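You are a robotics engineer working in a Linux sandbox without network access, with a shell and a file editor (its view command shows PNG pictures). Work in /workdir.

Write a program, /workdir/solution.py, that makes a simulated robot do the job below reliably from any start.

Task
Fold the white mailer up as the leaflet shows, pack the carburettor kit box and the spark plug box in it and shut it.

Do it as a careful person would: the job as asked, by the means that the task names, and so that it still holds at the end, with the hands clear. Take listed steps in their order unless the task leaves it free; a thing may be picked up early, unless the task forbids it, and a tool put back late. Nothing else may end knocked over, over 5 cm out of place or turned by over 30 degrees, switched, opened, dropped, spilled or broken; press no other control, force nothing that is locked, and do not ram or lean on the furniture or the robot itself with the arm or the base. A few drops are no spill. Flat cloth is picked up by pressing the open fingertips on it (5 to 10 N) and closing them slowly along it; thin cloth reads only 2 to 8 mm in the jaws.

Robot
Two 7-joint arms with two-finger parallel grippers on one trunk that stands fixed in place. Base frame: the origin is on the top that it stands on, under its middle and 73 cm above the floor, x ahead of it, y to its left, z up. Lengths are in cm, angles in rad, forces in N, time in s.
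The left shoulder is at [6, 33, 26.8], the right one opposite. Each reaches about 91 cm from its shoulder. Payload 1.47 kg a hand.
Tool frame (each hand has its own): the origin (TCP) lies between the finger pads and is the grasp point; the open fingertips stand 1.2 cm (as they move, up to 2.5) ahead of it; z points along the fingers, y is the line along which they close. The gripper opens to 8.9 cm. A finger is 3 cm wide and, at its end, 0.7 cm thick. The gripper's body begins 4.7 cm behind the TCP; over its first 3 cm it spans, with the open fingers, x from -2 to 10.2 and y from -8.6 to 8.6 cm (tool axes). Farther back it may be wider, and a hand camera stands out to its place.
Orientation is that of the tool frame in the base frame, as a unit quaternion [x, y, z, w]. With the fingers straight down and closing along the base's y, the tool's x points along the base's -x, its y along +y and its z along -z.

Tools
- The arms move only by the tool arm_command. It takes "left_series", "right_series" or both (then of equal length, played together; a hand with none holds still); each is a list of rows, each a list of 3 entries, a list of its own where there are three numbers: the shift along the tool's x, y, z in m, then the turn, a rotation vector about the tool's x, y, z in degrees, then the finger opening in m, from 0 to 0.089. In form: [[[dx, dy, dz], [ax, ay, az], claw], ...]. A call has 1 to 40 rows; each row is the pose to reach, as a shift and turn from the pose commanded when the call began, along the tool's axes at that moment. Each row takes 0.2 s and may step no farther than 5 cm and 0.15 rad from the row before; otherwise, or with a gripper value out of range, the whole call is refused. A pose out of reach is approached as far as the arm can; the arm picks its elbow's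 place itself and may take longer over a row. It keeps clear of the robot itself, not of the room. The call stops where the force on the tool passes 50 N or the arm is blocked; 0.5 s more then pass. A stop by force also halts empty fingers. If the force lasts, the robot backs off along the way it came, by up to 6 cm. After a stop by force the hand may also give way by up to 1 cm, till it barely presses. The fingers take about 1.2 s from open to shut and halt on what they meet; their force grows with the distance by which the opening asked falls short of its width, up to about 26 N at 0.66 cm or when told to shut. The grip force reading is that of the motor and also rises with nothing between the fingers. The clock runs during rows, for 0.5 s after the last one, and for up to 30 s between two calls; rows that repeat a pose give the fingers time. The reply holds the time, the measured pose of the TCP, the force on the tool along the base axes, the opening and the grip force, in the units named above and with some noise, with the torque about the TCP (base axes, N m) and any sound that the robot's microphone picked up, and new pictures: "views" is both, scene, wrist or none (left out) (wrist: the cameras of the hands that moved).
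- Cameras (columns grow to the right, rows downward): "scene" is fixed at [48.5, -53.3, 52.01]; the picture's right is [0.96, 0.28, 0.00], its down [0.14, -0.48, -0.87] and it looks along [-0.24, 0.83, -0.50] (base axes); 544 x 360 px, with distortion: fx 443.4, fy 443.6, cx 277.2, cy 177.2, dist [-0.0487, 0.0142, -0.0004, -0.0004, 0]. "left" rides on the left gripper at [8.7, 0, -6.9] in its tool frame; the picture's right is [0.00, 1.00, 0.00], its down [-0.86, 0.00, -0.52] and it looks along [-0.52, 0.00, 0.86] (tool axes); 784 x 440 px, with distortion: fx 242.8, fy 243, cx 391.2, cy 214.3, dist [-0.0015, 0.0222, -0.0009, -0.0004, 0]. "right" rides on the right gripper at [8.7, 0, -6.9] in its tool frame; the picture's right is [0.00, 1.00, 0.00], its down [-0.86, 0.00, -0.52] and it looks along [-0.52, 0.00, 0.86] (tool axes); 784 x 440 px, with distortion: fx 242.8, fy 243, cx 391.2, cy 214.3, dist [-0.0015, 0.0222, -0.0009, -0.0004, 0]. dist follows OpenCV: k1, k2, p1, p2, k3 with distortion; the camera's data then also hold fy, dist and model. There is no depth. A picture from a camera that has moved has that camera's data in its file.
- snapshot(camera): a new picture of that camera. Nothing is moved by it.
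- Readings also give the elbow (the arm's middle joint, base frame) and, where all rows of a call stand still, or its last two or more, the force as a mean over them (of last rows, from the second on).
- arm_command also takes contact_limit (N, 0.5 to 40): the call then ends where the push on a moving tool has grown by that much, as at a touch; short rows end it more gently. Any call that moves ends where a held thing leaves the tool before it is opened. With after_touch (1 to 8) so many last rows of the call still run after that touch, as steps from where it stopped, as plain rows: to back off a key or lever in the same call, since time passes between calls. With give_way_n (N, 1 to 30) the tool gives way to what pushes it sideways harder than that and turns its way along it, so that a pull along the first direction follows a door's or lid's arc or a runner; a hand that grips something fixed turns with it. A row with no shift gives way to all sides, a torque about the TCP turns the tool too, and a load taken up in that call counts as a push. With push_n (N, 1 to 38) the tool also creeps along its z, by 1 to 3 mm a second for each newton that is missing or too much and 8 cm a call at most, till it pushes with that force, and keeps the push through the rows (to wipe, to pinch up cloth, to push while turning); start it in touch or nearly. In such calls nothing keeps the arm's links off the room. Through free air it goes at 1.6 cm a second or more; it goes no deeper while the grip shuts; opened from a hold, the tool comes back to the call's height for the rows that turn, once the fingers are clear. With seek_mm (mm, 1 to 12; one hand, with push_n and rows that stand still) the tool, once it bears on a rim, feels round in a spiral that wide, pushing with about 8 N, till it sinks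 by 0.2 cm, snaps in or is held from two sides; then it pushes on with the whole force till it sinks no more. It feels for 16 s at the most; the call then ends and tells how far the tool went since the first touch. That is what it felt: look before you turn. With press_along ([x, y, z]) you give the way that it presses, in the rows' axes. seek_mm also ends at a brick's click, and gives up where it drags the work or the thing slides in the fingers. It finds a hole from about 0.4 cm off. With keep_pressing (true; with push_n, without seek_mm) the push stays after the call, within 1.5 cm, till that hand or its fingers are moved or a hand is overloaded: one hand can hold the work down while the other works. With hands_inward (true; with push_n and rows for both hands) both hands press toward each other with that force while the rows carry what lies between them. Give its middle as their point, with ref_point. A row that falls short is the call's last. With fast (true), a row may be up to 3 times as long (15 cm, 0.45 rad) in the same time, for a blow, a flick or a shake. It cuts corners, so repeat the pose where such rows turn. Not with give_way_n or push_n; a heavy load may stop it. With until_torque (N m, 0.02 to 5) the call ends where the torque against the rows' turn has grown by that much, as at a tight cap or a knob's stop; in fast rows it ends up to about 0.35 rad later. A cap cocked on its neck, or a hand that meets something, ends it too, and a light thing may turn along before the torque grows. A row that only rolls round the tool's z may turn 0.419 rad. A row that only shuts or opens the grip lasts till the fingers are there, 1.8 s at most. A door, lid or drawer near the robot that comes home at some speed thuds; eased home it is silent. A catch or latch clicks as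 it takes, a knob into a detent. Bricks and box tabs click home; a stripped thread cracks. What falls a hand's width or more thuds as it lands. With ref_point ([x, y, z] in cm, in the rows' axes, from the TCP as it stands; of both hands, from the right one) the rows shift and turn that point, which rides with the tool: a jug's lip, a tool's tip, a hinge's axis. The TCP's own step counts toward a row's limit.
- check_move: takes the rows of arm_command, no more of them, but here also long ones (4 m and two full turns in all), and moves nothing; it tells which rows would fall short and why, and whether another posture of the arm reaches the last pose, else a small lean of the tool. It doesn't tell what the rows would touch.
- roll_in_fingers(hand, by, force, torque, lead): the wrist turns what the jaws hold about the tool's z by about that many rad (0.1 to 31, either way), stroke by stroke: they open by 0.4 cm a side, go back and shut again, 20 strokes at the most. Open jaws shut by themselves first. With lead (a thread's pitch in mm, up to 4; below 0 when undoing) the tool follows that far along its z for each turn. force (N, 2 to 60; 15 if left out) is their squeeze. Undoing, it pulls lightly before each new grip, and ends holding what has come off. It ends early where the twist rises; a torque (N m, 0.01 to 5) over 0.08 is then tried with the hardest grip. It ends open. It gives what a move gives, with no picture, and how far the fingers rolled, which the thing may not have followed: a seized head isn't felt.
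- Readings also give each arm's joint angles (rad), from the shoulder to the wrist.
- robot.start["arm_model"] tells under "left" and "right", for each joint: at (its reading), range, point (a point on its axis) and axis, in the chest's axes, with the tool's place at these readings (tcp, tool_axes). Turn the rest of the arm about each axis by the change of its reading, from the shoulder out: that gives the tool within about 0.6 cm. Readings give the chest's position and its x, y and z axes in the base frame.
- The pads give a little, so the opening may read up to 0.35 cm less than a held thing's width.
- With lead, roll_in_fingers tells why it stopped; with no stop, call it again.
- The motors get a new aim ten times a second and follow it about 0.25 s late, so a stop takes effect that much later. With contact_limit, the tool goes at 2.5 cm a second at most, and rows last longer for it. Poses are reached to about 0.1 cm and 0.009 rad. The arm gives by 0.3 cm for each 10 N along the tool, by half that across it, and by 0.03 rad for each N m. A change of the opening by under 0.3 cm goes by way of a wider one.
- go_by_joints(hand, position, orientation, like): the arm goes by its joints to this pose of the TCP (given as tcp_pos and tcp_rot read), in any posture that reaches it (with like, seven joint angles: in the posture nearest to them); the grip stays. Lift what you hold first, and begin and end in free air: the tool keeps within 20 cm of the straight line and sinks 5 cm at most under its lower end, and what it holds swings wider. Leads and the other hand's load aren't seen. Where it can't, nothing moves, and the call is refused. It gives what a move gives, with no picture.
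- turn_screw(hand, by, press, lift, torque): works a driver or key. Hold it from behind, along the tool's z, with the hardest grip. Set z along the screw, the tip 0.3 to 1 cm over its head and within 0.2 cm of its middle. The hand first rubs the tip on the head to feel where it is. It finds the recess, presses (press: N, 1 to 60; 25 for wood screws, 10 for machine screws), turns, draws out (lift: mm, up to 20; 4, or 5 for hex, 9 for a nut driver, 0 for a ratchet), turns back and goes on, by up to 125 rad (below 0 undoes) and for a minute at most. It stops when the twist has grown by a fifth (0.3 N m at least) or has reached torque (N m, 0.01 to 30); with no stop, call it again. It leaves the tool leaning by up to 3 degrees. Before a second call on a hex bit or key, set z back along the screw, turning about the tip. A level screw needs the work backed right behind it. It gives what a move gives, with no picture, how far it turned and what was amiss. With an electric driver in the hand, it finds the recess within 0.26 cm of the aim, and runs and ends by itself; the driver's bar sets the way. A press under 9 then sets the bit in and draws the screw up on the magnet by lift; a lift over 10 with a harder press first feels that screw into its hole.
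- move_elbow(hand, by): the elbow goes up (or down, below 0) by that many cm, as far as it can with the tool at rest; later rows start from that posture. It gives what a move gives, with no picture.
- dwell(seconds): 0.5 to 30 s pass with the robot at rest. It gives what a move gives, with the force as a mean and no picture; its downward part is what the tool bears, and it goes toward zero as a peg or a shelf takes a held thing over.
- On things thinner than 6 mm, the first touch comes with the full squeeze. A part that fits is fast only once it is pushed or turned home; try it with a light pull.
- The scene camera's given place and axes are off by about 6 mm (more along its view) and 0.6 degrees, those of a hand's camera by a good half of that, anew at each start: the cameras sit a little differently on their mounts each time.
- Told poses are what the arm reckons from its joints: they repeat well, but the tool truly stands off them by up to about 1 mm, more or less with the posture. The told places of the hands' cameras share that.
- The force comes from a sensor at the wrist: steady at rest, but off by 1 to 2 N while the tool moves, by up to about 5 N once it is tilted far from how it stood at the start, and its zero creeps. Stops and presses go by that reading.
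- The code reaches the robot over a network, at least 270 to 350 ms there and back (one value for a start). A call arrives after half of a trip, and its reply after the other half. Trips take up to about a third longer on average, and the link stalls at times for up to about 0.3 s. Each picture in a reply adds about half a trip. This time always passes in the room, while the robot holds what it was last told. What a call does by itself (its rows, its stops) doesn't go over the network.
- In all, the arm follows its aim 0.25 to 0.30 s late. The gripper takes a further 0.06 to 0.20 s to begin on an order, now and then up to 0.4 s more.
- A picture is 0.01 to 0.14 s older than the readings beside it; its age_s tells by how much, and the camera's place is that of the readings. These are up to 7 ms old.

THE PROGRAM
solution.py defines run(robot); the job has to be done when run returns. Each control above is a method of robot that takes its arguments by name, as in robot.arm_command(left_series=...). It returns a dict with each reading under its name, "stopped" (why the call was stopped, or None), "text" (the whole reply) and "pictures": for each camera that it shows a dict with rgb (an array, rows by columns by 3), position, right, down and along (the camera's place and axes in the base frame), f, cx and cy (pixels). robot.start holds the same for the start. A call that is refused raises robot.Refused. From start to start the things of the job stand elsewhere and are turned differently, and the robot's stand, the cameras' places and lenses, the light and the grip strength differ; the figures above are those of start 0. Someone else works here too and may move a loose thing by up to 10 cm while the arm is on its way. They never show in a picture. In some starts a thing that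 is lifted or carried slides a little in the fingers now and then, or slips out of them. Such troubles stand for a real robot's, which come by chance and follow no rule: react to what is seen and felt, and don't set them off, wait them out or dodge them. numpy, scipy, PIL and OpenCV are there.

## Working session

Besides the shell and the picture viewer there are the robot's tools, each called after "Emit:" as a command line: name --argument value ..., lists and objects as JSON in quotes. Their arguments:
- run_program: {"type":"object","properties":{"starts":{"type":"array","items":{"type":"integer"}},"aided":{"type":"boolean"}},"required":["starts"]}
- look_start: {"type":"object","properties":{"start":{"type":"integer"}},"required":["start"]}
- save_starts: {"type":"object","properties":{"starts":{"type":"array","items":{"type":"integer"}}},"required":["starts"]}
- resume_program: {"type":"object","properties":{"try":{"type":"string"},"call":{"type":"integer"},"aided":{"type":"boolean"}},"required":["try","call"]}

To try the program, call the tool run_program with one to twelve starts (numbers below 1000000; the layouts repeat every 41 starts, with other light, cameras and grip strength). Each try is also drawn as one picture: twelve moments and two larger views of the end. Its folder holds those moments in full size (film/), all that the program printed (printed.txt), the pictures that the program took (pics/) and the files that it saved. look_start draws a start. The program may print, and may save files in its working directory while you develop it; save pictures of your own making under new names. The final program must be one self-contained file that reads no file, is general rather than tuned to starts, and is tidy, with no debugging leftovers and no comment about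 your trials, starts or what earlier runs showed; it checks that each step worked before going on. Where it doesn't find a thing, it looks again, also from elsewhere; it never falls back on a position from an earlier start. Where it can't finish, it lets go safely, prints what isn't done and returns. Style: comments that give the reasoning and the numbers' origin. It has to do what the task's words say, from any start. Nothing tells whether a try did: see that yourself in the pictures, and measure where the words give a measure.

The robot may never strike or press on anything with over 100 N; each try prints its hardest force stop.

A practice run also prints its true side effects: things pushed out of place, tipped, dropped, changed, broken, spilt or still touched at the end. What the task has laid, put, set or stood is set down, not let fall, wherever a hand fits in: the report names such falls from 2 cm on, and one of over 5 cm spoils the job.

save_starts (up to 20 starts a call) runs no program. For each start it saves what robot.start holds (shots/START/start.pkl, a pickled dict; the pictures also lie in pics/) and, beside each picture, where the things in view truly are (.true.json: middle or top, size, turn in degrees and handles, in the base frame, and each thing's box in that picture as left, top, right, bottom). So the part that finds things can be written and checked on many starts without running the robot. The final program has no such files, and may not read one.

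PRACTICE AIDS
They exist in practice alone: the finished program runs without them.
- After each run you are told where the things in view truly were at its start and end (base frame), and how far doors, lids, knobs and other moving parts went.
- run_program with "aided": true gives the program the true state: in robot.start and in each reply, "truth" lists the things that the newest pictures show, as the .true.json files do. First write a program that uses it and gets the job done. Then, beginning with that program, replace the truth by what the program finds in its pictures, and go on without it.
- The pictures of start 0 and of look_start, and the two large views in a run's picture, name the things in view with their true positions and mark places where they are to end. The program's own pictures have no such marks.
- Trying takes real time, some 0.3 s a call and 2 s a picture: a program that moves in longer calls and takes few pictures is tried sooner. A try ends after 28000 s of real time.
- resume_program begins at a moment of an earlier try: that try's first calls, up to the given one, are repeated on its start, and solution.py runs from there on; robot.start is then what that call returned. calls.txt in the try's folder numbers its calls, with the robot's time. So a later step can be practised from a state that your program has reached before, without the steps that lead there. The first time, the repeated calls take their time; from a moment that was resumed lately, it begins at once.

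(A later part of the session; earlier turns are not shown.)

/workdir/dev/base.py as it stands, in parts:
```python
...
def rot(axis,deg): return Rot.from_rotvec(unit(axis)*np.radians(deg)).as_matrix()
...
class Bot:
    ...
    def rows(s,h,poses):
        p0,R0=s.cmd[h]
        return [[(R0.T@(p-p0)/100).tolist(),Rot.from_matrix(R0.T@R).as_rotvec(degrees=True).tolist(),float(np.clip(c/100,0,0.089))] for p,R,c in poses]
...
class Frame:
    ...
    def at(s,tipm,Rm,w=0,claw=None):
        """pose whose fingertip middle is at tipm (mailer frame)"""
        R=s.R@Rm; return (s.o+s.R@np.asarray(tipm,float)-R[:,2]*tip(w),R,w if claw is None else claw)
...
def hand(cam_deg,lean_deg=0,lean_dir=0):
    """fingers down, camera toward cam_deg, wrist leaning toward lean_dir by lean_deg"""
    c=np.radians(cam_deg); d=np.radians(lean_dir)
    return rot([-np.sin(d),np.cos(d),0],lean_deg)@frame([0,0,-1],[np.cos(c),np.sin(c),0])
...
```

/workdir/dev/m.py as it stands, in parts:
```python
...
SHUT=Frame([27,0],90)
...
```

```bash
cd /workdir && cat dev/mk.sh && wc -l dev/base.py dev/m.py && cat dev/base.py
```

```text
#!/bin/bash
# usage: mk.sh stage...
cd /workdir; cat dev/base.py dev/m.py > solution.py
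cat >> solution.py <<F
def run(robot):
    b=Bot(robot)
    for h in('left','right'):
        if b.claw[h]<1.3 and b.last[h+'_finger_force']>12: b.claw[h]=0
    try:
        for f in [$(IFS=,; echo "$*")]: print('==',f.__name__,b.last['t']); f(b)
    except Fail as e: print('FAILED',e)
F
python -c "import ast;ast.parse(open('/workdir/solution.py').read())"
  110 dev/base.py
  263 dev/m.py
  373 total
import numpy as np, cv2, pickle, json, time
from scipy.spatial.transform import Rotation as Rot

def unit(v):
    v=np.asarray(v,float); return v/np.linalg.norm(v)
def frame(z,x):
    z=unit(z); x=np.asarray(x,float); x=unit(x-z*(x@z)); return np.column_stack([x,np.cross(z,x),z])
def rot(axis,deg): return Rot.from_rotvec(unit(axis)*np.radians(deg)).as_matrix()
DOWN=frame([0,0,-1],[-1,0,0])
class Bot:
    def __init__(s,robot):
        s.robot=robot; s.last=robot.start; s.cmd={}; s.claw={}
        for h in('left','right'):
            s.sync(h); s.claw[h]=min(8.9,s.last[h+'_opening'])
    def pose(s,h): return np.array(s.last[h+'_tcp_pos'],float),Rot.from_quat(s.last[h+'_tcp_rot']).as_matrix()
    def sync(s,h): s.cmd[h]=s.pose(h)
    def rows(s,h,poses):
        p0,R0=s.cmd[h]
        return [[(R0.T@(p-p0)/100).tolist(),Rot.from_matrix(R0.T@R).as_rotvec(degrees=True).tolist(),float(np.clip(c/100,0,0.089))] for p,R,c in poses]
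    def interp(s,h,ways,step=4.0,astep=0.13):
        p0,R0=s.cmd[h]; c0=s.claw[h]; out=[]
        for w in ways:
            p=p0 if w[0] is None else np.asarray(w[0],float); R=R0 if len(w)<2 or w[1] is None else w[1]; c=c0 if len(w)<3 or w[2] is None else w[2]
            rv=Rot.from_matrix(R0.T@R).as_rotvec()
            n=max(1,int(np.ceil(np.linalg.norm(p-p0)/step)),int(np.ceil(np.linalg.norm(rv)/astep)))
            for i in range(1,n+1): out.append((p0+(p-p0)*i/n,R0@Rot.from_rotvec(rv*i/n).as_matrix(),c))
            p0,R0,c0=p,R,c
        return out
    def play(s,paths,**kw):
        n=max(len(v) for v in paths.values())
        paths={h:v+[v[-1]]*(n-len(v)) for h,v in paths.items()}
        views=kw.pop('views',None)
        for i in range(0,n,40):
            if i==0: s.todo=paths
            a={h+'_series':s.rows(h,v[i:i+40]) for h,v in paths.items()}
            if views and i+40>=n: a['views']=views
            r=s.robot.arm_command(**a,**kw); s.last=r
            for h,v in paths.items():
                e=v[i:i+40][-1]; s.cmd[h]=(e[0],e[1]); s.claw[h]=e[2]
                if r['stopped'] or 'push_n' in kw or 'give_way_n' in kw: s.sync(h)
                elif np.linalg.norm(s.pose(h)[0]-e[0])>1.2: print('SHORT',h,np.round(s.pose(h)[0]-e[0],1)); s.sync(h)
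            if r['stopped'] and 'held thing left' in r['stopped']:
                import re
                k=i+int(re.search(r'row (\d+)',r['stopped']).group(1)); print('RESUME',k)
                return s.play({h:s.interp(h,v[min(k-1,n-1):]) for h,v in paths.items()},views=views,**kw)
            if r['stopped']:
                if 'as much as was asked' not in r['stopped']: print('STOP',r['stopped'][:90])
                break
        return r
    def go(s,h,*ways,step=4.0,astep=0.13,**kw):
        return s.play({h:s.interp(h,ways,step,astep)},**kw)
    def snap(s,cam):
        r=s.robot.snapshot(camera=cam); return r['pictures'][cam]
    def rep(s,h,tag=''):
        r=s.last; p,R=s.pose(h); pc,Rc=s.cmd[h]
        print(tag,h,'t',r['t'],'p',p,'err',np.round(p-pc,2),'aerr',round(np.degrees(Rot.from_matrix(Rc.T@R).magnitude()),1),'F',r[h+'_contact_force'],'open',r[h+'_opening'],'q',r[h+'_joint angles'])
    def joints(s,h,p,R,elbow=0.0,claw=None):
        q=ik(s.robot.start['arm_model'][h],h,np.asarray(p,float),R)
        s.last=s.robot.go_by_joints(hand=h,position=[float(x) for x in p],orientation=Rot.from_matrix(R).as_quat().tolist(),like=[float(x) for x in q])
        s.cmd[h]=(np.asarray(p,float),R)
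        if s.last['stopped']: print('STOP',s.last['stopped']); s.sync(h)
def fk(m,q):
    R=np.eye(3); t=np.array([0,0,26.8]); pts=[]; ax=[]
    for a,p,d in zip(m['axis'],m['point'],np.asarray(q)-m['at']):
        a=unit(a); p=np.array(p); pts.append(R@p+t); ax.append(R@a)
        Q=Rot.from_rotvec(a*d).as_matrix(); t=R@(p-Q@p)+t; R=R@Q
    return R@np.array(m['tcp'])+t,R@np.array(m['tool_axes']).T,np.array(pts),np.array(ax)
def ik(m,h,p,R,q0=None):
    sg=1 if h=='right' else -1
    az=np.arctan2(p[1]+33*sg,p[0]-6)
    a1=az*m['axis'][0][2]
    q=np.array([a1,-0.2,0,2.0,0,1.3,0]) if q0 is None else np.array(q0,float)
    if q0 is None:
        best=max(np.linspace(-3,3,25),key=lambda a:np.trace(fk(m,[*q[:6],a])[1].T@R)); q[6]=best
    for i in range(80):
        pp,RR,pts,ax=fk(m,q)
        e=np.r_[(p-pp)/30,Rot.from_matrix(R@RR.T).as_rotvec()]
        J=np.vstack([np.cross(ax,pp-pts).T/30,ax.T]); Ji=J.T@np.linalg.inv(J@J.T+1e-3*np.eye(6))
        g=np.zeros(7); g[2]=-0.3*q[2]; g[4]=-0.1*q[4]
        d=Ji@e+(np.eye(7)-Ji@J)@g; q=q+d*min(1,0.3/max(1e-9,np.abs(d).max()))
    q[6]=(q[6]+np.pi)%(2*np.pi)-np.pi
    return q
def tip(w):
    return 1.2+np.sqrt(5.5**2-(3.5465-(8.9-w)/2)**2)-4.204
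Z=np.array([0,0,1.0])
def truth(r):
    return {t['name'].replace('white mailer','').strip() or 'base':t for t in r.get('truth',[])}
SIDES=False
def angles(r,tag=''):
    T=truth(r)
    sh=lambda n:''.join(w[0] for w in n.split()) if n!='lid' else 'lid'
    print(tag,'|',' '.join(f"{sh(n)}={t['now']:.{int(sh(n)[1:] in('ow','iw','wt'))}f}" for n,t in sorted(T.items()) if 'now' in t and abs(t['now'])>0.4 and (SIDES or sh(n)[1:] not in('ow','iw','wt','fe','be'))),'|',*( [T['base']['centre'],T['base']['yaw'],'tilt',T['base']['tilt']] if 'base' in T else []))
class Frame:
    def __init__(s,o,yaw):
        a=np.radians(yaw); s.o=np.array([o[0],o[1],0.]); s.R=np.array([[np.sin(a),np.cos(a),0],[-np.cos(a),np.sin(a),0],[0,0,1]])
    def at(s,tipm,Rm,w=0,claw=None):
        """pose whose fingertip middle is at tipm (mailer frame)"""
        R=s.R@Rm; return (s.o+s.R@np.asarray(tipm,float)-R[:,2]*tip(w),R,w if claw is None else claw)
    def inv(s,b,h):
        p,R=b.pose(h); return s.R.T@(p+R[:,2]*tip(b.last[h+'_opening'])-s.o)
def hand(cam_deg,lean_deg=0,lean_dir=0):
    """fingers down, camera toward cam_deg, wrist leaning toward lean_dir by lean_deg"""
    c=np.radians(cam_deg); d=np.radians(lean_dir)
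    return rot([-np.sin(d),np.cos(d),0],lean_deg)@frame([0,0,-1],[np.cos(c),np.sin(c),0])
def show(b,M,h,tag=''):
    r=b.last; print(tag,h,'t',r['t'],'tip',np.round(M.inv(b,h),2),'F',np.round(M.R.T@np.array(r[h+'_contact_force']),1),'w',r[h+'_opening'],('SOUND '+str(r['sound'])) if r.get('sound') else '')
def dirv(a): return np.array([np.cos(np.radians(a)),0,np.sin(np.radians(a))])
def steps(a,b,d): return np.linspace(a,b,int(np.ceil(abs(b-a)/d))+1)[1:]
def boxframe(r):
    t=truth(r)['base']; return Frame(t['centre'],t['yaw'])
```

```bash
cd /workdir && cat dev/m.py
```

```text
HANDS={1:'left',-1:'right'}
HOME={s:(np.array([30.,36*s,24]),hand(0)) for s in(1,-1)}
STILL=(None,)
def see(b,tag='',cam='scene'):
    r=b.robot.snapshot(camera=cam); angles(r,tag); return r
def locate(b):
    for cam in('scene','left','right'):
        r=see(b,'locate',cam)
        if 'base' in truth(r): return boxframe(r)
def log(b,M,h,tag):
    show(b,M,h,tag); angles(b.last) if b.last.get('truth') and b.last.get('pictures') else 0
    x=[l[:90] for l in b.last['text'].split('\n') if not l.startswith(('left','right','chest','t:','truth','picture'))]
    if x: print('   ',x[:2])
def dwell(b,t): b.last=b.robot.dwell(seconds=t)
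def force(b,M,h): return M.R.T@np.array(b.last[h+'_contact_force'])
def support(Rm,n): return 1.5*abs(n@Rm[:,0])+0.65*abs(n@Rm[:,1])
def back(pose,d,claw=None): return (pose[0]-d*pose[1][:,2],pose[1],pose[2] if claw is None else claw)
def raised(pose,d): return (pose[0]+d*Z,pose[1],pose[2])
def front_grip(M,th,phi,v=5.3,side=25,w=.3,claw=0,r=2.9):
    return M.at(np.array([-5.15,v,.15])+10.3*dirv(th)+r*dirv(phi),rot([0,1,0],90-phi)@hand(270,side,90),w,claw)
def outer_pad(M,c,lean,side=0,w=3.2):
    return M.at(np.asarray(c)-dirv(-lean)*w/2,rot([0,1,0],lean)@hand(270,side,90),w)
def between(M,N):
    ya=lambda F:np.degrees(np.arctan2(F.R[1,1],F.R[0,1]))
    a=ya(M); d=(ya(N)-a+180)%360-180; n=int(max(abs(d)/5,np.linalg.norm(N.o-M.o)/2))+1
    return [Frame(M.o+(N.o-M.o)*f,a+d*f) for f in np.linspace(0,1,n+1)[1:]]
class Fail(Exception): pass
def need(ok,why):
    if not ok: raise Fail(why)
def press(b,M,h,u,v,H,F=22):
    z=.3+support(H,Z)
    b.go(h,M.at([u,v,3],H),M.at([u,v,z+.7],H),STILL,STILL); f0=force(b,M,h)[2]; z-=.4
    for i in range(3):
        b.go(h,M.at([u,v,z],H),STILL,STILL,step=.3); f=force(b,M,h)[2]-f0; log(b,M,h,'press')
        if f>F-4: break
        z-=min(.5,(F-f)/30)
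SPREAD=Frame([27,12],160)
def pry(b,M,A,v,z,plan):
    """plan: (angle, lean, push)"""
    hinge=np.array([5.15,v,z]); t0,l0,_=plan[0]; rad=5.7
    b.go(A,outer_pad(M,[12.6,v,3],l0),outer_pad(M,[12.6,v,.7],l0),STILL)
    b.go(A,outer_pad(M,[12.6,v,z],l0),STILL,outer_pad(M,hinge+rad*dirv(0),l0),STILL,STILL,step=.3); log(b,M,A,'push')
    for t,lean,want in plan[1:]:
        N=force(b,M,A)@dirv(t0); r0=rad; rad=min(6.2,rad+np.clip((N-want)*.05,-.25,.25))
        b.go(A,*[outer_pad(M,hinge+(r0+(rad-r0)*min(1,2*f))*dirv(t0+(t-t0)*f),l0+(lean-l0)*f) for f in (.25,.5,.75,1)],step=.7,views='wrist' if t>20 else None); log(b,M,A,f'{t} {rad:.2f}'); t0=t; l0=lean
def lift_front(b):
    A='left'; B='right'; v=-5
    for s,h in HANDS.items(): b.joints(h,*HOME[s])
    b.play({A:b.interp(A,[(None,None,3.2)]),B:b.interp(B,[(None,None,0)])})
    M=locate(b); H=hand(90,10,180)
    b.go(B,M.at([-2,v,14],H)); press(b,M,B,-2,v,H,28)
    b.go(A,outer_pad(M,[14,v,14],6))
    pry(b,M,A,v,.05,[(0,6,0),(6,6,11),(16,6,11),(26,6,11)])
    b.go(A,outer_pad(M,[11.2,v,1.6],10),outer_pad(M,[12.6,v,1.6],15),views='wrist'); log(b,M,A,'let go')
    pry(b,M,A,v,.25,[(0,15,0),(7,18,9),(17,30,8),(30,42,5)])
    b.go(A,outer_pad(M,np.array([5.15,v,.15])+4.6*dirv(36),45),front_grip(M,0,50,v,0,3,3),front_grip(M,0,50,v,0),STILL,step=1,views='wrist'); log(b,M,A,'grip')
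    need(b.last[A+'_opening']>.15,'no grip')
    b.go(B,M.at([-2,v,12],H),(*HOME[-1],0))
    b.go(A,*[front_grip(F,0,50,v,0) for F in between(M,SPREAD)],views='wrist'); log(b,SPREAD,A,'dragged')
def fold_back(b):
    A='left'; B='right'; M=SPREAD; H=hand(270,35,180); v=-5
    G=lambda t,F=M:front_grip(F,t,np.interp(t,[0,40,100,141],[50,55,82,122]),v,0)
    b.go(B,M.at([-14,0,14],hand(270,15,180)),M.at([-9.5,1,6],H)); press(b,M,B,-9.5,1,H,15)
    b.go(A,*[G(t) for t in steps(0,100,6)],views='wrist'); log(b,M,A,'swung'); log(b,M,B,'')
    b.go(B,M.at([-14,1,5],H),M.at([-24,-8,14],hand(270,15,180)),(np.array([32.,-40,22]),hand(0),0))
    b.go(A,*[G(t) for t in steps(100,130,6)],views='wrist'); log(b,M,A,'130')
    for t in(135,140,145):
        b.go(A,G(t),STILL,STILL,views='wrist'); log(b,M,A,t)
    dwell(b,30); log(b,M,A,'held'); see(b,'held','left')
    b.go(A,*[G(t) for t in steps(145,0,7)],views='both'); log(b,M,A,'laid')
    dwell(b,10); see(b,'later')
WORK={-1:Frame([26.5,1],112),1:Frame([26,-3],67)}
U=2
def pt(s,u,v,z): return np.array([u,s*v,z])
def ear_path(M,s,f,wall,first=-12,top=170,d=3.4):
    up=dirv(wall)*[f,1,1]; n=dirv(wall+90)*[f,1,1]; V=pt(s,0,1,0); o=pt(s,5.15*f,8.95,.15)+2.6*up
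    out=[]
    for e in np.r_[first,steps(first,top,13)]:
        H=rot([0,1,0],np.interp(e,[50,110],[10,25])*(f<0))@hand(0,np.interp(e,[65,140],[55 if f<0 else 45,22]),90*s)
        c,sn=np.cos(np.radians(e)),np.sin(np.radians(e)); E=c*V+sn*n; N=sn*V-c*n
        out.append(M.at(o+d*E+N*(0.15+support(H,N)),H))
    return out
def ears(b,s,front,rear,top):
    M=WORK[s]; h=HANDS[s]; H=hand(0,48,90*s)
    P=ear_path(M,s,-1,rear,top=top)
    b.go(h,M.at(pt(s,-4,21,12),H),M.at(pt(s,-9,18,4),H),*P,views='wrist'); log(b,M,h,'back ear')
    Q=ear_path(M,s,1,front)
    b.go(h,*P[-2:5:-1],M.at(pt(s,0,17,5),H),M.at(pt(s,9,17,4),H),*Q,views='wrist'); log(b,M,h,'front ear')
    b.go(h,*Q[-2:5:-1],M.at(pt(s,U,15,5),H),views='wrist'); log(b,M,h,'ears')
def rolled(M,pose,s,deg,v0):
    Q=M.R@rot([s,0,0],deg)@M.R.T; c=M.o+M.R@pt(s,0,v0,0)
    return (c+Q@(pose[0]-c),Q@pose[1],pose[2])
def jaws(M,s,pin,pout,claw=None):
    pin=np.array(pin,float); pout=np.array(pout,float); d=pout-pin; m=(pin+pout)/2
    return M.at(pt(s,U,*m),hand(0,np.degrees(np.arctan2(-d[1],d[0])),90*s),np.linalg.norm(d),claw)
def jaw_path(M,s,*keys):
    K=np.array(keys,float); out=[]
    for a,c in zip(K,K[1:]):
        out+=[jaws(M,s,k[:2],k[2:]) for k in np.linspace(a,c,int(np.abs(c-a).max()/.7)+2)[1:]]
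    return out
def side_grip(M,s): return jaws(M,s,(8.5,.7),(9.45,.7),0)
def raise_side(b,s,hold,tilted):
    M=WORK[s]; h=HANDS[s]; o=HANDS[-s]; H=hand(0,45,90*s); up=[]
    b.go(o,hold,tilted,views='wrist'); log(b,M,o,'tilted')
    b.go(h,M.at(pt(s,U,21,1.1),H))
    for be in steps(5,90,9):
        a=np.radians(be); n=pt(s,0,np.sin(a),-np.cos(a))
        up.append(M.at(pt(s,U,9.3+11.5*np.cos(a),.15+11.5*np.sin(a))+n*(.15+support(H,n)),H))
    b.play({h:b.interp(h,up[:1]*3),o:b.interp(o,[hold])})
    b.go(h,*up[1:4],views='wrist'); log(b,M,h,'half')
    b.go(h,*up[4:],views='wrist'); log(b,M,h,'up')
def tip_over(b,s):
    M=WORK[s]; h=HANDS[s]; H=hand(0,45,90*s)
    b.go(h,*[M.at(pt(s,U,*p),H) for p in((9.9,11),(8.5,10),(7,8.95))],*jaw_path(M,s,(7,8.95,7.02,8.93),(7,8.95,10.5,5.45)),STILL,views='wrist'); log(b,M,h,'tipped')
def roll(b,s):
    M=WORK[s]; h=HANDS[s]
    b.go(h,*jaw_path(M,s,(7,8.95,10.5,5.45),(6,6.8,9.6,3.7),(5.8,5,9.55,3.4),(6.2,3.2,9.55,3.2)),views='wrist'); log(b,M,h,'rolled')
def seat_pose(M,s,z,w,claw=None,u=-2,pitch=26): return M.at(pt(s,u,9.48-w/2,z),hand(0,pitch,0),w,claw)
def clicked(b): return 'click' in b.last['text']
def palm(b,s,w,F,f0,z=1.6):
    M=WORK[s]; h=HANDS[s]; heard=False; z-=F/45
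    for k in range(3):
        b.go(h,seat_pose(M,s,z,w),STILL,STILL,step=.2,views='wrist'); log(b,M,h,f'press {z:.2f}'); heard|=clicked(b)
        f=force(b,M,h)[2]-f0
        if f>F-4: break
        z-=min(.5,(F-f)/24)
    return heard
def latch(b,s):
    M=WORK[s]; h=HANDS[s]; z=1.9; heard=False
    b.go(h,seat_pose(M,s,3,3.4),seat_pose(M,s,z,3.4),STILL,step=1.5,views='wrist'); log(b,M,h,'deep'); f0=force(b,M,h)[2]
    b.go(h,seat_pose(M,s,z,2.4),STILL,STILL,views='wrist'); log(b,M,h,'2.4')
    palm(b,s,2.4,25,f0)
    b.go(h,seat_pose(M,s,z,2.4),STILL,seat_pose(M,s,z,1.1),seat_pose(M,s,z,.95,0),STILL,STILL,step=.25,views='wrist'); log(b,M,h,'shut'); heard|=clicked(b)
    b.go(h,seat_pose(M,s,z,1.4),STILL,STILL,views='wrist'); log(b,M,h,'loose'); heard|=clicked(b)
    heard|=palm(b,s,1.4,28,f0)
    b.go(h,seat_pose(M,s,2,.95,1.5),STILL,seat_pose(M,s,2.2,.95,4),STILL,STILL,views='wrist'); log(b,M,h,'opened')
    need(heard,'no click')
def latch1(b): WORK[1]=look(b,'left'); latch(b,1)
def regrip(b):
    A='left'; M=WORK[-1]; G=lambda p,F=SPREAD,**k:front_grip(F,0,p,-5,0,**k)
    b.go(A,*[G(p) for p in steps(50,112,7)],*[G(p) for p in steps(112,58,7)],*[G(58,F) for F in between(SPREAD,M)])
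    b.go(A,G(58,M,w=3,claw=3),STILL,front_grip(M,0,58,w=3,claw=3),front_grip(M,0,58),STILL,*[front_grip(M,0,p) for p in steps(58,90,7)],views='wrist'); log(b,M,A,'regrip')
def first_ears(b):
    b.go('left',front_grip(WORK[-1],0,86)); ears(b,-1,86,72,140)
def ear_grip(M,u,z,vin=8.8,vout=9.1,claw=0): return M.at(pt(-1,u,(vin+vout)/2,z),hand(0,20,0),vout-vin,claw)
def now(b,n,h='left'): return truth(see(b,n,h))[n]['now']
def clasp(b):
    B='right'; M=WORK[-1]=look(b,B); u=-1.3; a=now(b,'back wall'); z=1.6+(90-a)/13
    b.go(B,M.at(pt(-1,2,14,10),hand(0,20,0),5),ear_grip(M,u+2.5,z+6,7,12,None),STILL,ear_grip(M,u,z,7,12,None),views='wrist'); log(b,M,B,'straddle')
    b.go(B,ear_grip(M,u,z),STILL,STILL,views='wrist'); log(b,M,B,'pinched'); z-=.1
    for i in range(3):
        d=(88-a)/13; u+=d*(.8 if i==0 else .4); z-=d
        b.go(B,ear_grip(M,u+.1,z-.6),STILL,STILL,ear_grip(M,u,z-.1),STILL,step=.25,views='wrist'); log(b,M,B,'down')
        a=now(b,'back wall')
        if a>85.5: break
    p=front_grip(M,0,86,w=2.5,claw=2.5)
    b.go('left',p,STILL,back(p,9),(np.array([34.,24,20]),hand(330,10,90),0),views='wrist'); log(b,M,B,'released')
def moved(M,N,pose): Q=N.R@M.R.T; return (N.o+Q@(pose[0]-M.o),Q@pose[1],pose[2])
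def carry(b,h,M,N,**k):
    p=(*b.cmd[h],b.claw[h]); b.go(h,*[moved(M,F,p) for F in between(M,N)],**k)
def look(b,h): return boxframe(see(b,'look',h))
def bear(b,h,F,most=.6):
    for i in range(3):
        f=b.last[h+'_contact_force'][2]; p,R=b.cmd[h]
        if abs(f-F)<2.5: break
        b.go(h,(p-Z*np.clip((F-f)/30,-most,most),R),STILL,step=.25,views='wrist'); log(b,WORK[1],h,'bear')
def lift_flap(b,s,pivot,deg):
    M=WORK[s]; h=HANDS[s]; o=HANDS[-s]; H=hand(0,45,90*s); hold=(*b.cmd[o],0)
    b.go(h,M.at(pt(s,U,26,7),H),M.at(pt(s,U,25,1.1),H))
    raise_side(b,s,hold,rolled(M,hold,s,deg,pivot))
def latched(b,n,h):
    T=truth(see(b,'latch?',h)); print([k for k in T]); return T[n+' wall top']['now']+T[n+' inner wall']['now']>=175
def side1(b):
    A='left'; B='right'; s=1
    carry(b,B,look(b,B),WORK[1]); WORK[1]=M=look(b,B)
    ears(b,s,88,87,170)
    lift_flap(b,s,-12,6); tip_over(b,s); roll(b,s); latch(b,s)
def side2(b):
    A='left'; B='right'; s=-1; M=look(b,A)
    b.go(A,seat_pose(M,1,2.2,.95,0),STILL,views='wrist'); log(b,M,A,'hold')
    p=(*b.cmd[B],3); b.go(B,p,STILL,back(p,9),(np.array([32.,-22,18]),hand(0,20,270),0),views='wrist'); log(b,M,B,'released')
    carry(b,A,M,WORK[s]); WORK[s]=M=look(b,A)
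    H=hand(0,48,-90); P=ear_path(M,s,-1,88,60)
    b.go(B,M.at(pt(s,0,17,9),H),M.at(pt(s,-1,15,3.5),H),*P,*P[-2::-1],M.at(pt(s,U,15,5),H),views='wrist'); log(b,M,B,'back ear')
    lift_flap(b,s,-12,6); tip_over(b,s); roll(b,s); latch(b,s)
    b.go(A,seat_pose(M,1,2.2,.95,4),STILL,STILL,views='wrist'); log(b,M,A,'let go')
    b.play({h:b.interp(h,[back(seat_pose(M,t,2.2,.95,4),9)]) for t,h in HANDS.items()},views='wrist'); log(b,M,B,'out')
    b.play({h:b.interp(h,[(*HOME[t],4)]) for t,h in HANDS.items()},views='both'); log(b,M,B,'tray')
SHUT=Frame([27,0],90)
LID=np.array([-5.35,0,6.45])
def on_lid(M,al,p,R,w=.3,claw=0):
    """p,R given for the upright lid, from its hinge"""
    Q=rot([0,1,0],al); return M.at(LID+Q@np.asarray(p,float),Q@R,w,claw)
def wing_grip(M,s,fold,al=-2,w=.3,claw=0):
    Q=rot([0,0,1],-s*fold); return on_lid(M,al,pt(s,0,8.2,6.4)+Q@pt(s,0,3.5,0),Q@hand(90*s,10,90*s),w,claw)
def tuck_grip(M,al,tau,w=.3,claw=0):
    Q=rot([0,1,0],tau); return on_lid(M,al,9.95*Z+Q@np.array([0,-4.8,4.2]),Q@frame([0,1,0],[0,0,-1]),w,claw)
def vee(M,al,tau,d1,d2,v=-2.5):
    d=lambda a:dirv(90-a); C=LID+[0,v,0]+9.95*d(al)
    P=C-d1*d(al)+.15*d(al-90); Q=C+d2*d(al+tau)+.15*d(al+tau-90); e=Q-P
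    return M.at((P+Q)/2,rot([0,1,0],np.degrees(np.arctan2(-e[2],e[0])))@hand(270),np.linalg.norm(e))
def thumb(M,al,lean,w,d1=3,v=-2.5):
    d=lambda a:dirv(90-a); P=LID+[0,v,0]+(9.95-d1)*d(al)+.15*d(al-90)
    return M.at(P+dirv(-lean)*w/2,rot([0,1,0],lean)@hand(270),w)
def both(b,f,**k): b.play({h:b.interp(h,f(s)) for s,h in HANDS.items()},**k)
def square(b):
    A='left'; B='right'; M=look(b,A)
    b.go(B,back(seat_pose(M,-1,2.2,.95,4),9),(*HOME[-1],4))
    carry(b,A,M,SHUT); b.go(A,seat_pose(SHUT,1,2.2,.95,4),STILL,STILL,STILL,back(seat_pose(SHUT,1,2.2,.95,4),9),(*HOME[1],4),views='wrist'); log(b,SHUT,A,'square')
def pack(b):
    M=SHUT
    for h,c,yaw,w,lean,off,v in(('left',(17.3,37.9),-52,4.8,32,-1.5,1.6),('right',(25.9,-34.3),-84,2.4,20,-1,-3.8)):
        F=Frame(c,yaw+90); H=hand(0,lean,0); z=.25+1.5*np.sin(np.radians(lean))
        b.joints(h,*HOME[1 if h=='left' else -1])
        b.go(h,F.at([off,0,10],H,w+2.5),STILL,STILL); f0=b.last[h+'_contact_force'][2]
        b.go(h,F.at([off,0,z],H,w+2.5),STILL,F.at([off,0,z],H,w,w-.8),STILL,STILL,STILL,F.at([off,0,10],H,w,w-.8),STILL,STILL,views='wrist'); log(b,F,h,f'lifted {f0}'); b.rep(h)
        G=lambda z,c=w-.8:M.at([-.5+off,v,z],H,w,c)
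        b.go(h,raised(M.at([6,v*3,10],H,w,w-.8),0),G(10),G(z+1),STILL,G(z+.3),STILL,STILL,views='wrist'); log(b,M,h,'set')
        b.go(h,G(z+.3,w+.8),STILL,STILL,back(G(z+.3,w+.8),11),(*HOME[1 if h=='left' else -1],3.5),views='wrist'); log(b,M,h,'packed')
def prefold(b):
    A='left'; B='right'; M=look(b,A); N=WORK[-1]; G=lambda F,w=.95,c=0:seat_pose(F,1,3.2,.95,c,u=2)
    b.go(A,seat_pose(M,1,2.2,.95,3),STILL,STILL,G(M,c=3),G(M),STILL,STILL,STILL); carry(b,A,M,N); al=-2
    b.joints(B,*HOME[-1])
    b.go(B,back(tuck_grip(N,al,0,3.5,3.5),9),tuck_grip(N,al,0,3.5,3.5),STILL,tuck_grip(N,al,0),STILL,STILL,STILL,views='wrist'); log(b,N,B,'pinched'); b.rep(B)
    b.go(B,*[tuck_grip(N,a,0) for a in steps(al,26,6)],*[tuck_grip(N,26-t/5,t) for t in steps(0,84,7)],views='both'); log(b,N,B,'bent'); b.rep(B)
    p=tuck_grip(N,11,40,3,3); b.go(B,*[tuck_grip(N,11,t) for t in steps(84,40,7)],p,STILL,STILL,back(p,9),(*HOME[-1],3.5),views='wrist'); log(b,N,B,'left')
    carry(b,A,N,SHUT); p=G(SHUT,c=3); b.go(A,p,STILL,STILL,STILL,back(p,8),(*HOME[1],3.5),views='wrist'); log(b,SHUT,A,'square')
def wings(b):
    M=SHUT; a0=11
    for s,h in HANDS.items(): b.joints(h,*HOME[s])
    both(b,lambda s:[back(wing_grip(M,s,0,a0,w=3.5,claw=3.5),6),wing_grip(M,s,0,a0,w=3.5,claw=3.5),STILL]); both(b,lambda s:[wing_grip(M,s,0,a0),STILL,STILL,STILL],views='wrist')
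    for s,h in HANDS.items(): log(b,M,h,'pinched'); b.rep(h)
    both(b,lambda s:[wing_grip(M,s,f,a0-f/24) for f in steps(0,96,7)],views='both'); log(b,M,h,'folded')
    both(b,lambda s:[wing_grip(M,s,np.interp(a,[30,46],[96,92]),a) for a in steps(7,46,5)],views='wrist')
    for s,h in HANDS.items(): log(b,M,h,'entered')
LID2=np.array([-5.1,0,6.45])
def vee(M,al,tau,d1,d2,v=1,side=20):
    d=lambda a:dirv(90-a); C=LID2+[0,v,0]+9.95*d(al)
    P=C-d1*d(al)+.15*d(al-90); Q=C+d2*d(al+tau)+.15*d(al+tau-90); e=Q-P
    return back(M.at((P+Q)/2,rot([0,1,0],np.degrees(np.arctan2(-e[2],e[0])))@hand(270,side,270),np.linalg.norm(e)),1.5*np.sin(np.radians(side)))
def thumb(M,al,lean,w,d1=2.5,v=1,side=20):
    d=lambda a:dirv(90-a); P=LID2+[0,v,0]+(9.95-d1)*d(al)+.15*d(al-90)
    return back(M.at(P+dirv(-lean)*w/2,rot([0,1,0],lean)@hand(270,side,270),w),1.5*np.sin(np.radians(side)))
def stop_pose(M,u,v=2,z=4.5): return M.at([u,v,z],rot([0,1,0],-8)@hand(90,18,90))
def take(b):
    A='left'; B='right'; M=SHUT; al=46; free=lambda s:wing_grip(M,s,91,al,1.6,1.6); v=vee(M,al-1,32,2.5,4.5,-1.5)
    b.go(B,free(-1),STILL,STILL,STILL,back(free(-1),4),M.at(pt(-1,8,17,14),hand(0,45,0),2),M.at([1,-14,20],hand(270,20,270),6.5),back(v,4),v,STILL,views='wrist'); log(b,M,B,'vee'); b.rep(B)
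    b.go(A,free(1),STILL,STILL,STILL,back(free(1),4),M.at([8,17,14],hand(0,45,0),2),(*HOME[1],0),views='wrist'); log(b,M,B,'free')
    b.go(B,*[vee(M,al,t,2.5,4.5,np.interp(t,[32,60],[-1.5,0])) for t in steps(32,60,5)],views='wrist'); log(b,M,B,'60')
def shut(b):
    A='left'; B='right'; M=SHUT; al=46; V=lambda a,t,d2=4.5:vee(M,a,t,2.5,d2,0)
    b.go(A,M.at([-2,18,14],hand(60,10,90)),stop_pose(M,-8,12,9),stop_pose(M,-8),stop_pose(M,-6.5),STILL,views='both'); log(b,M,A,'backstop'); b.rep(A); b.rep(B)
    b.go(B,*[V(al,t) for t in steps(60,90,5)],views='wrist'); log(b,M,B,'90'); log(b,M,A,'')
    b.go(B,*[V(al+1,t) for t in steps(90,114,5)],views='wrist'); log(b,M,B,'squeezed'); log(b,M,A,'')
    need(now(b,'tuck flap',B)>95,'tuck')
    b.go(B,*[V(a,np.interp(a,[58,68],[114,106]),np.interp(a,[52,68],[4.5,2.6])) for a in steps(al+1,68,3)],views='wrist'); log(b,M,B,'entered')
    need(now(b,'tuck flap',B)>90,'tuck')
    T=lambda a,w=7:thumb(M,a,35,w,v=0)
    b.go(B,T(69,6),STILL,*[T(a) for a in steps(69,85,4)],views='wrist'); log(b,M,B,'down')
    for a in(90,93,96):
        b.go(B,T(a),STILL,STILL,views='wrist'); log(b,M,B,a)
        if force(b,M,B)[2]>8: break
    b.go(B,raised(T(90),8),views='both'); log(b,M,B,'off'); b.go(A,stop_pose(M,-8),stop_pose(M,-8,12,9)); dwell(b,10); see(b,'later',B)
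```

Emit:
resume_program --try "051_start31" --call 116 --aided true

```text
start 31: the program ran to its end; ended at 364 s after 7 calls; force stops 0; side effects: mailer flap is still touched; picture: runs/052_start31/film.png
truly, at the start (base frame, cm): white mailer middle [23.3, 5.2, 0.2], turned 119.0 degrees; carburettor kit box middle [17.3, 37.9, 0.9], turned -52.0 degrees; white mailer inside top [23.0, 5.0, 0.3], turned 119.0 degrees; spark plug box middle [25.9, -34.3, 1.1], turned -84.0 degrees; white mailer left front ear middle [35.9, -0.7, 0.2], turned to -0.0 degrees (shut 90.0, open 0.0); white mailer left inner wall middle [32.8, -11.7, 0.2], turned to -0.0 degrees (shut 90.0, open 0.0); white mailer left wall top middle [31.1, -8.8, 0.2], turned to -0.0 degrees (shut 90.0, open 0.0); blue t-shirt middle [-3.3, 65.3, 4.8], its own corners (two of the hem, then the upper outer ends) [[-12.7, 64.4, 0.8], [-2.2, 67.2, 0.6], [-11.3, 52.4, 1.6], [-10.2, 71.2, 0.5]], the middle of its top edge [7.7, 62.0, 0.9], 12% lying open; white mailer left outer wall middle [29.4, -5.7, 0.2], turned to -0.0 degrees (shut 90.0, open 0.0); washing basket middle [-2.5, 63.0, 4.3], turned 90.0 degrees; white mailer front wall middle [30.5, 9.2, 0.2], turned to 0.0 degrees (shut 90.0, open 0.0); white mailer left back ear middle [21.7, -8.6, 0.2], turned to 0.0 degrees (shut 90.0, open 0.0); white mailer back wall middle [16.1, 1.1, 0.2], turned to -0.0 degrees (shut 90.0, open 0.0); white mailer left lid wing middle [14.1, -12.0, 0.2], turned to 0.0 degrees (shut 90.0, open 0.0); white mailer right front ear middle [24.9, 19.0, 0.2], turned to -0.0 degrees (shut 90.0, open 0.0)
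truly, at the end (base frame, cm): white mailer middle [23.6, 1.3, 0.2], turned 87.0 degrees; carburettor kit box middle [17.3, 37.9, 0.9], turned -52.0 degrees; spark plug box middle [25.9, -34.3, 1.1], turned -84.0 degrees; white mailer tuck flap middle [29.6, 1.0, 9.6], turned to 64.3 degrees (shut 90.0, open 0.0); white mailer right wall top middle [24.0, 10.3, 6.5], turned to 90.8 degrees (shut 90.0, open 0.0); white mailer right lid wing middle [24.5, 9.5, 6.8], turned to 88.4 degrees (shut 90.0, open 0.0); white mailer lid middle [22.9, 1.3, 8.9], turned to 60.0 degrees (shut 90.0, open 0.0); white mailer front wall middle [29.0, 1.0, 3.3], turned to 84.1 degrees (shut 90.0, open 0.0); white mailer right outer wall middle [24.1, 10.7, 3.3], turned to 89.5 degrees (shut 90.0, open 0.0); white mailer left lid wing middle [23.6, -7.0, 6.8], turned to 88.4 degrees (shut 90.0, open 0.0); white mailer left wall top middle [23.1, -7.7, 6.4], turned to 92.6 degrees (shut 90.0, open 0.0); white mailer left front ear middle [26.3, -7.9, 3.4], turned to 89.4 degrees (shut 90.0, open 0.0); white mailer left inner wall middle [23.1, -7.3, 3.4], turned to 86.8 degrees (shut 90.0, open 0.0); white mailer left outer wall middle [23.1, -8.0, 3.3], turned to 89.6 degrees (shut 90.0, open 0.0); white mailer back wall middle [18.5, 1.6, 3.3], turned to 91.2 degrees (shut 90.0, open 0.0); leaflet middle [-22.3, 6.8, 13.3], turned 78.0 degrees
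truly, parts that move: white mailer left front ear turns from 90 (shut) to 0 (open) degrees: -0 at the start, -0 to 89.4 on the way, 89.4 at the end; white mailer left inner wall turns from 90 (shut) to 0 (open) degrees: -0 at the start, -0 to 86.8 on the way, 86.8 at the end; white mailer left wall top turns from 90 (shut) to 0 (open) degrees: -0 at the start, -0 to 92.8 on the way, 92.6 at the end; white mailer left outer wall turns from 90 (shut) to 0 (open) degrees: -0 at the start, -0 to 89.6 on the way, 89.6 at the end; white mailer front wall turns from 90 (shut) to 0 (open) degrees: 0 at the start, 0 to 84.4 on the way, 84.1 at the end; white mailer left back ear turns from 90 (shut) to 0 (open) degrees: 0 at the start, 0 to 0 on the way, 0 at the end; white mailer back wall turns from 90 (shut) to 0 (open) degrees: -0 at the start, -0 to 91.2 on the way, 91.2 at the end; white mailer left lid wing turns from 90 (shut) to 0 (open) degrees: 0 at the start, -0.2 to 95.9 on the way, 88.4 at the end
== take 338.2
vee right t 345.7 tip [ 2.88 -1.74 13.63] F [-1.8 -0.6  4.5] w 6.88 
 | bw=91 fw=84 llw=88 lid=43 rlw=92 tf=33 | [26.9, 0.1, 0.2] 91.0 tilt 0
 right t 345.7 p [29.12 -2.37 15.23] err [-0.12 -0.05 -0.06] aerr 1.1 F [-1.8, -0.6, 4.5] open 6.88 q [-0.182, -1.283, 1.297, 2.787, 1.553, 0.93, 1.531]
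free right t 350.0 tip [ 2.87 -1.73 13.5 ] F [-0.9  0.2  2.7] w 6.84 
 | bw=91 fw=84 llw=88 lid=43 rlw=88 tf=36 | [27.0, 0.1, 0.2] 92.0 tilt 0
60 right t 352.2 tip [ 3.27 -0.21 12.39] F [-0.   0.8  2.2] w 6.31 
 | bw=91 fw=84 llw=88 lid=44 rlw=88 tf=64 | [27.3, 0.9, 0.2] 92.0 tilt 0
== shut 352.2
SHORT left [-0.7 10.7  5. ]
backstop left t 357.8 tip [-7.19 12.75  9.51] F [-0.4  0.1 -0.1] w 0.0 
 | bw=91 fw=84 llw=88 lid=44 rlw=88 tf=64 | [27.3, 0.8, 0.2] 92.0 tilt 0
 left t 357.8 p [19.51 13.46 11.8 ] err [0. 0. 0.] aerr 0.0 F [-0.4, 0.1, -0.1] open 0.0 q [1.545, -1.546, -1.037, 3.163, -1.166, 1.234, 3.06]
 right t 357.8 p [30.05 -0.92 14.22] err [-0.04 -0.05 -0.15] aerr 1.0 F [-0.1, 1.4, 2.1] open 6.31 q [-0.475, -1.021, 1.253, 2.601, 1.395, 1.157, 1.491]
90 right t 360.7 tip [ 2.87 -0.2  11.25] F [0.3 1.9 2.4] w 5.36 
 | bw=91 fw=84 llw=88 lid=52 rlw=88 tf=70 | [25.5, 1.0, 0.1] 90.0 tilt 0
 left t 360.7 tip [-7.19 12.79  9.48] F [ 0.  -0.4 -0.4] w 0.0 
 | bw=91 fw=84 llw=88 lid=52 rlw=88 tf=70 | [25.5, 1.0, 0.1] 90.0 tilt 0
squeezed right t 362.8 tip [ 2.26 -0.18 10.57] F [-1.3  1.7  1.2] w 4.22 
 | bw=91 fw=84 llw=88 lid=60 rlw=88 tf=66 | [23.7, 1.3, 0.2] 88.0 tilt 0
 left t 362.8 tip [-7.19 12.8   9.48] F [-0.2 -0.2 -0.4] w 0.0 
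 | bw=91 fw=84 llw=88 lid=60 rlw=88 tf=66 | [23.7, 1.3, 0.2] 88.0 tilt 0
tuck flap | bw=91 fw=84 llw=88 lid=60 rlw=88 tf=65 | [23.7, 1.3, 0.2] 88.0 tilt 0
FAILED tuck
```

```bash
cd /workdir && cat runs/052_start31/calls.txt | tail -9 && cat >> dev/m.py <<'F'
def stop_pose(M,u,v=3,z=3,cam=180,side=40,rear=10): return M.at([u,v,z],rot([0,1,0],-rear)@hand(cam,side,90))
def probe(b):
    A='left'; M=SHUT
    for cam in(180,90,135,0):
      for side,rear in((25,5),(35,5),(45,5),(35,20),(55,0)):
        for v in(0,4):
            P=[stop_pose(M,-8,14,10,cam,side,rear),stop_pose(M,-8,v,3,cam,side,rear),stop_pose(M,-6.8,v,3,cam,side,rear)]
            try: r=b.robot.check_move(left_series=b.rows(A,P)); print(cam,side,rear,v,r['text'][:230].replace('\n',' '))
            except Exception as e: print(cam,side,rear,v,'ERR',e)
F
dev/mk.sh probe
```

```text
115 335.2 s arm_command
116 338.2 s arm_command
117 345.7 s arm_command
118 350.0 s arm_command
119 352.2 s arm_command
120 357.8 s arm_command
121 360.7 s arm_command
122 362.8 s arm_command
123 363.3 s snapshot
```

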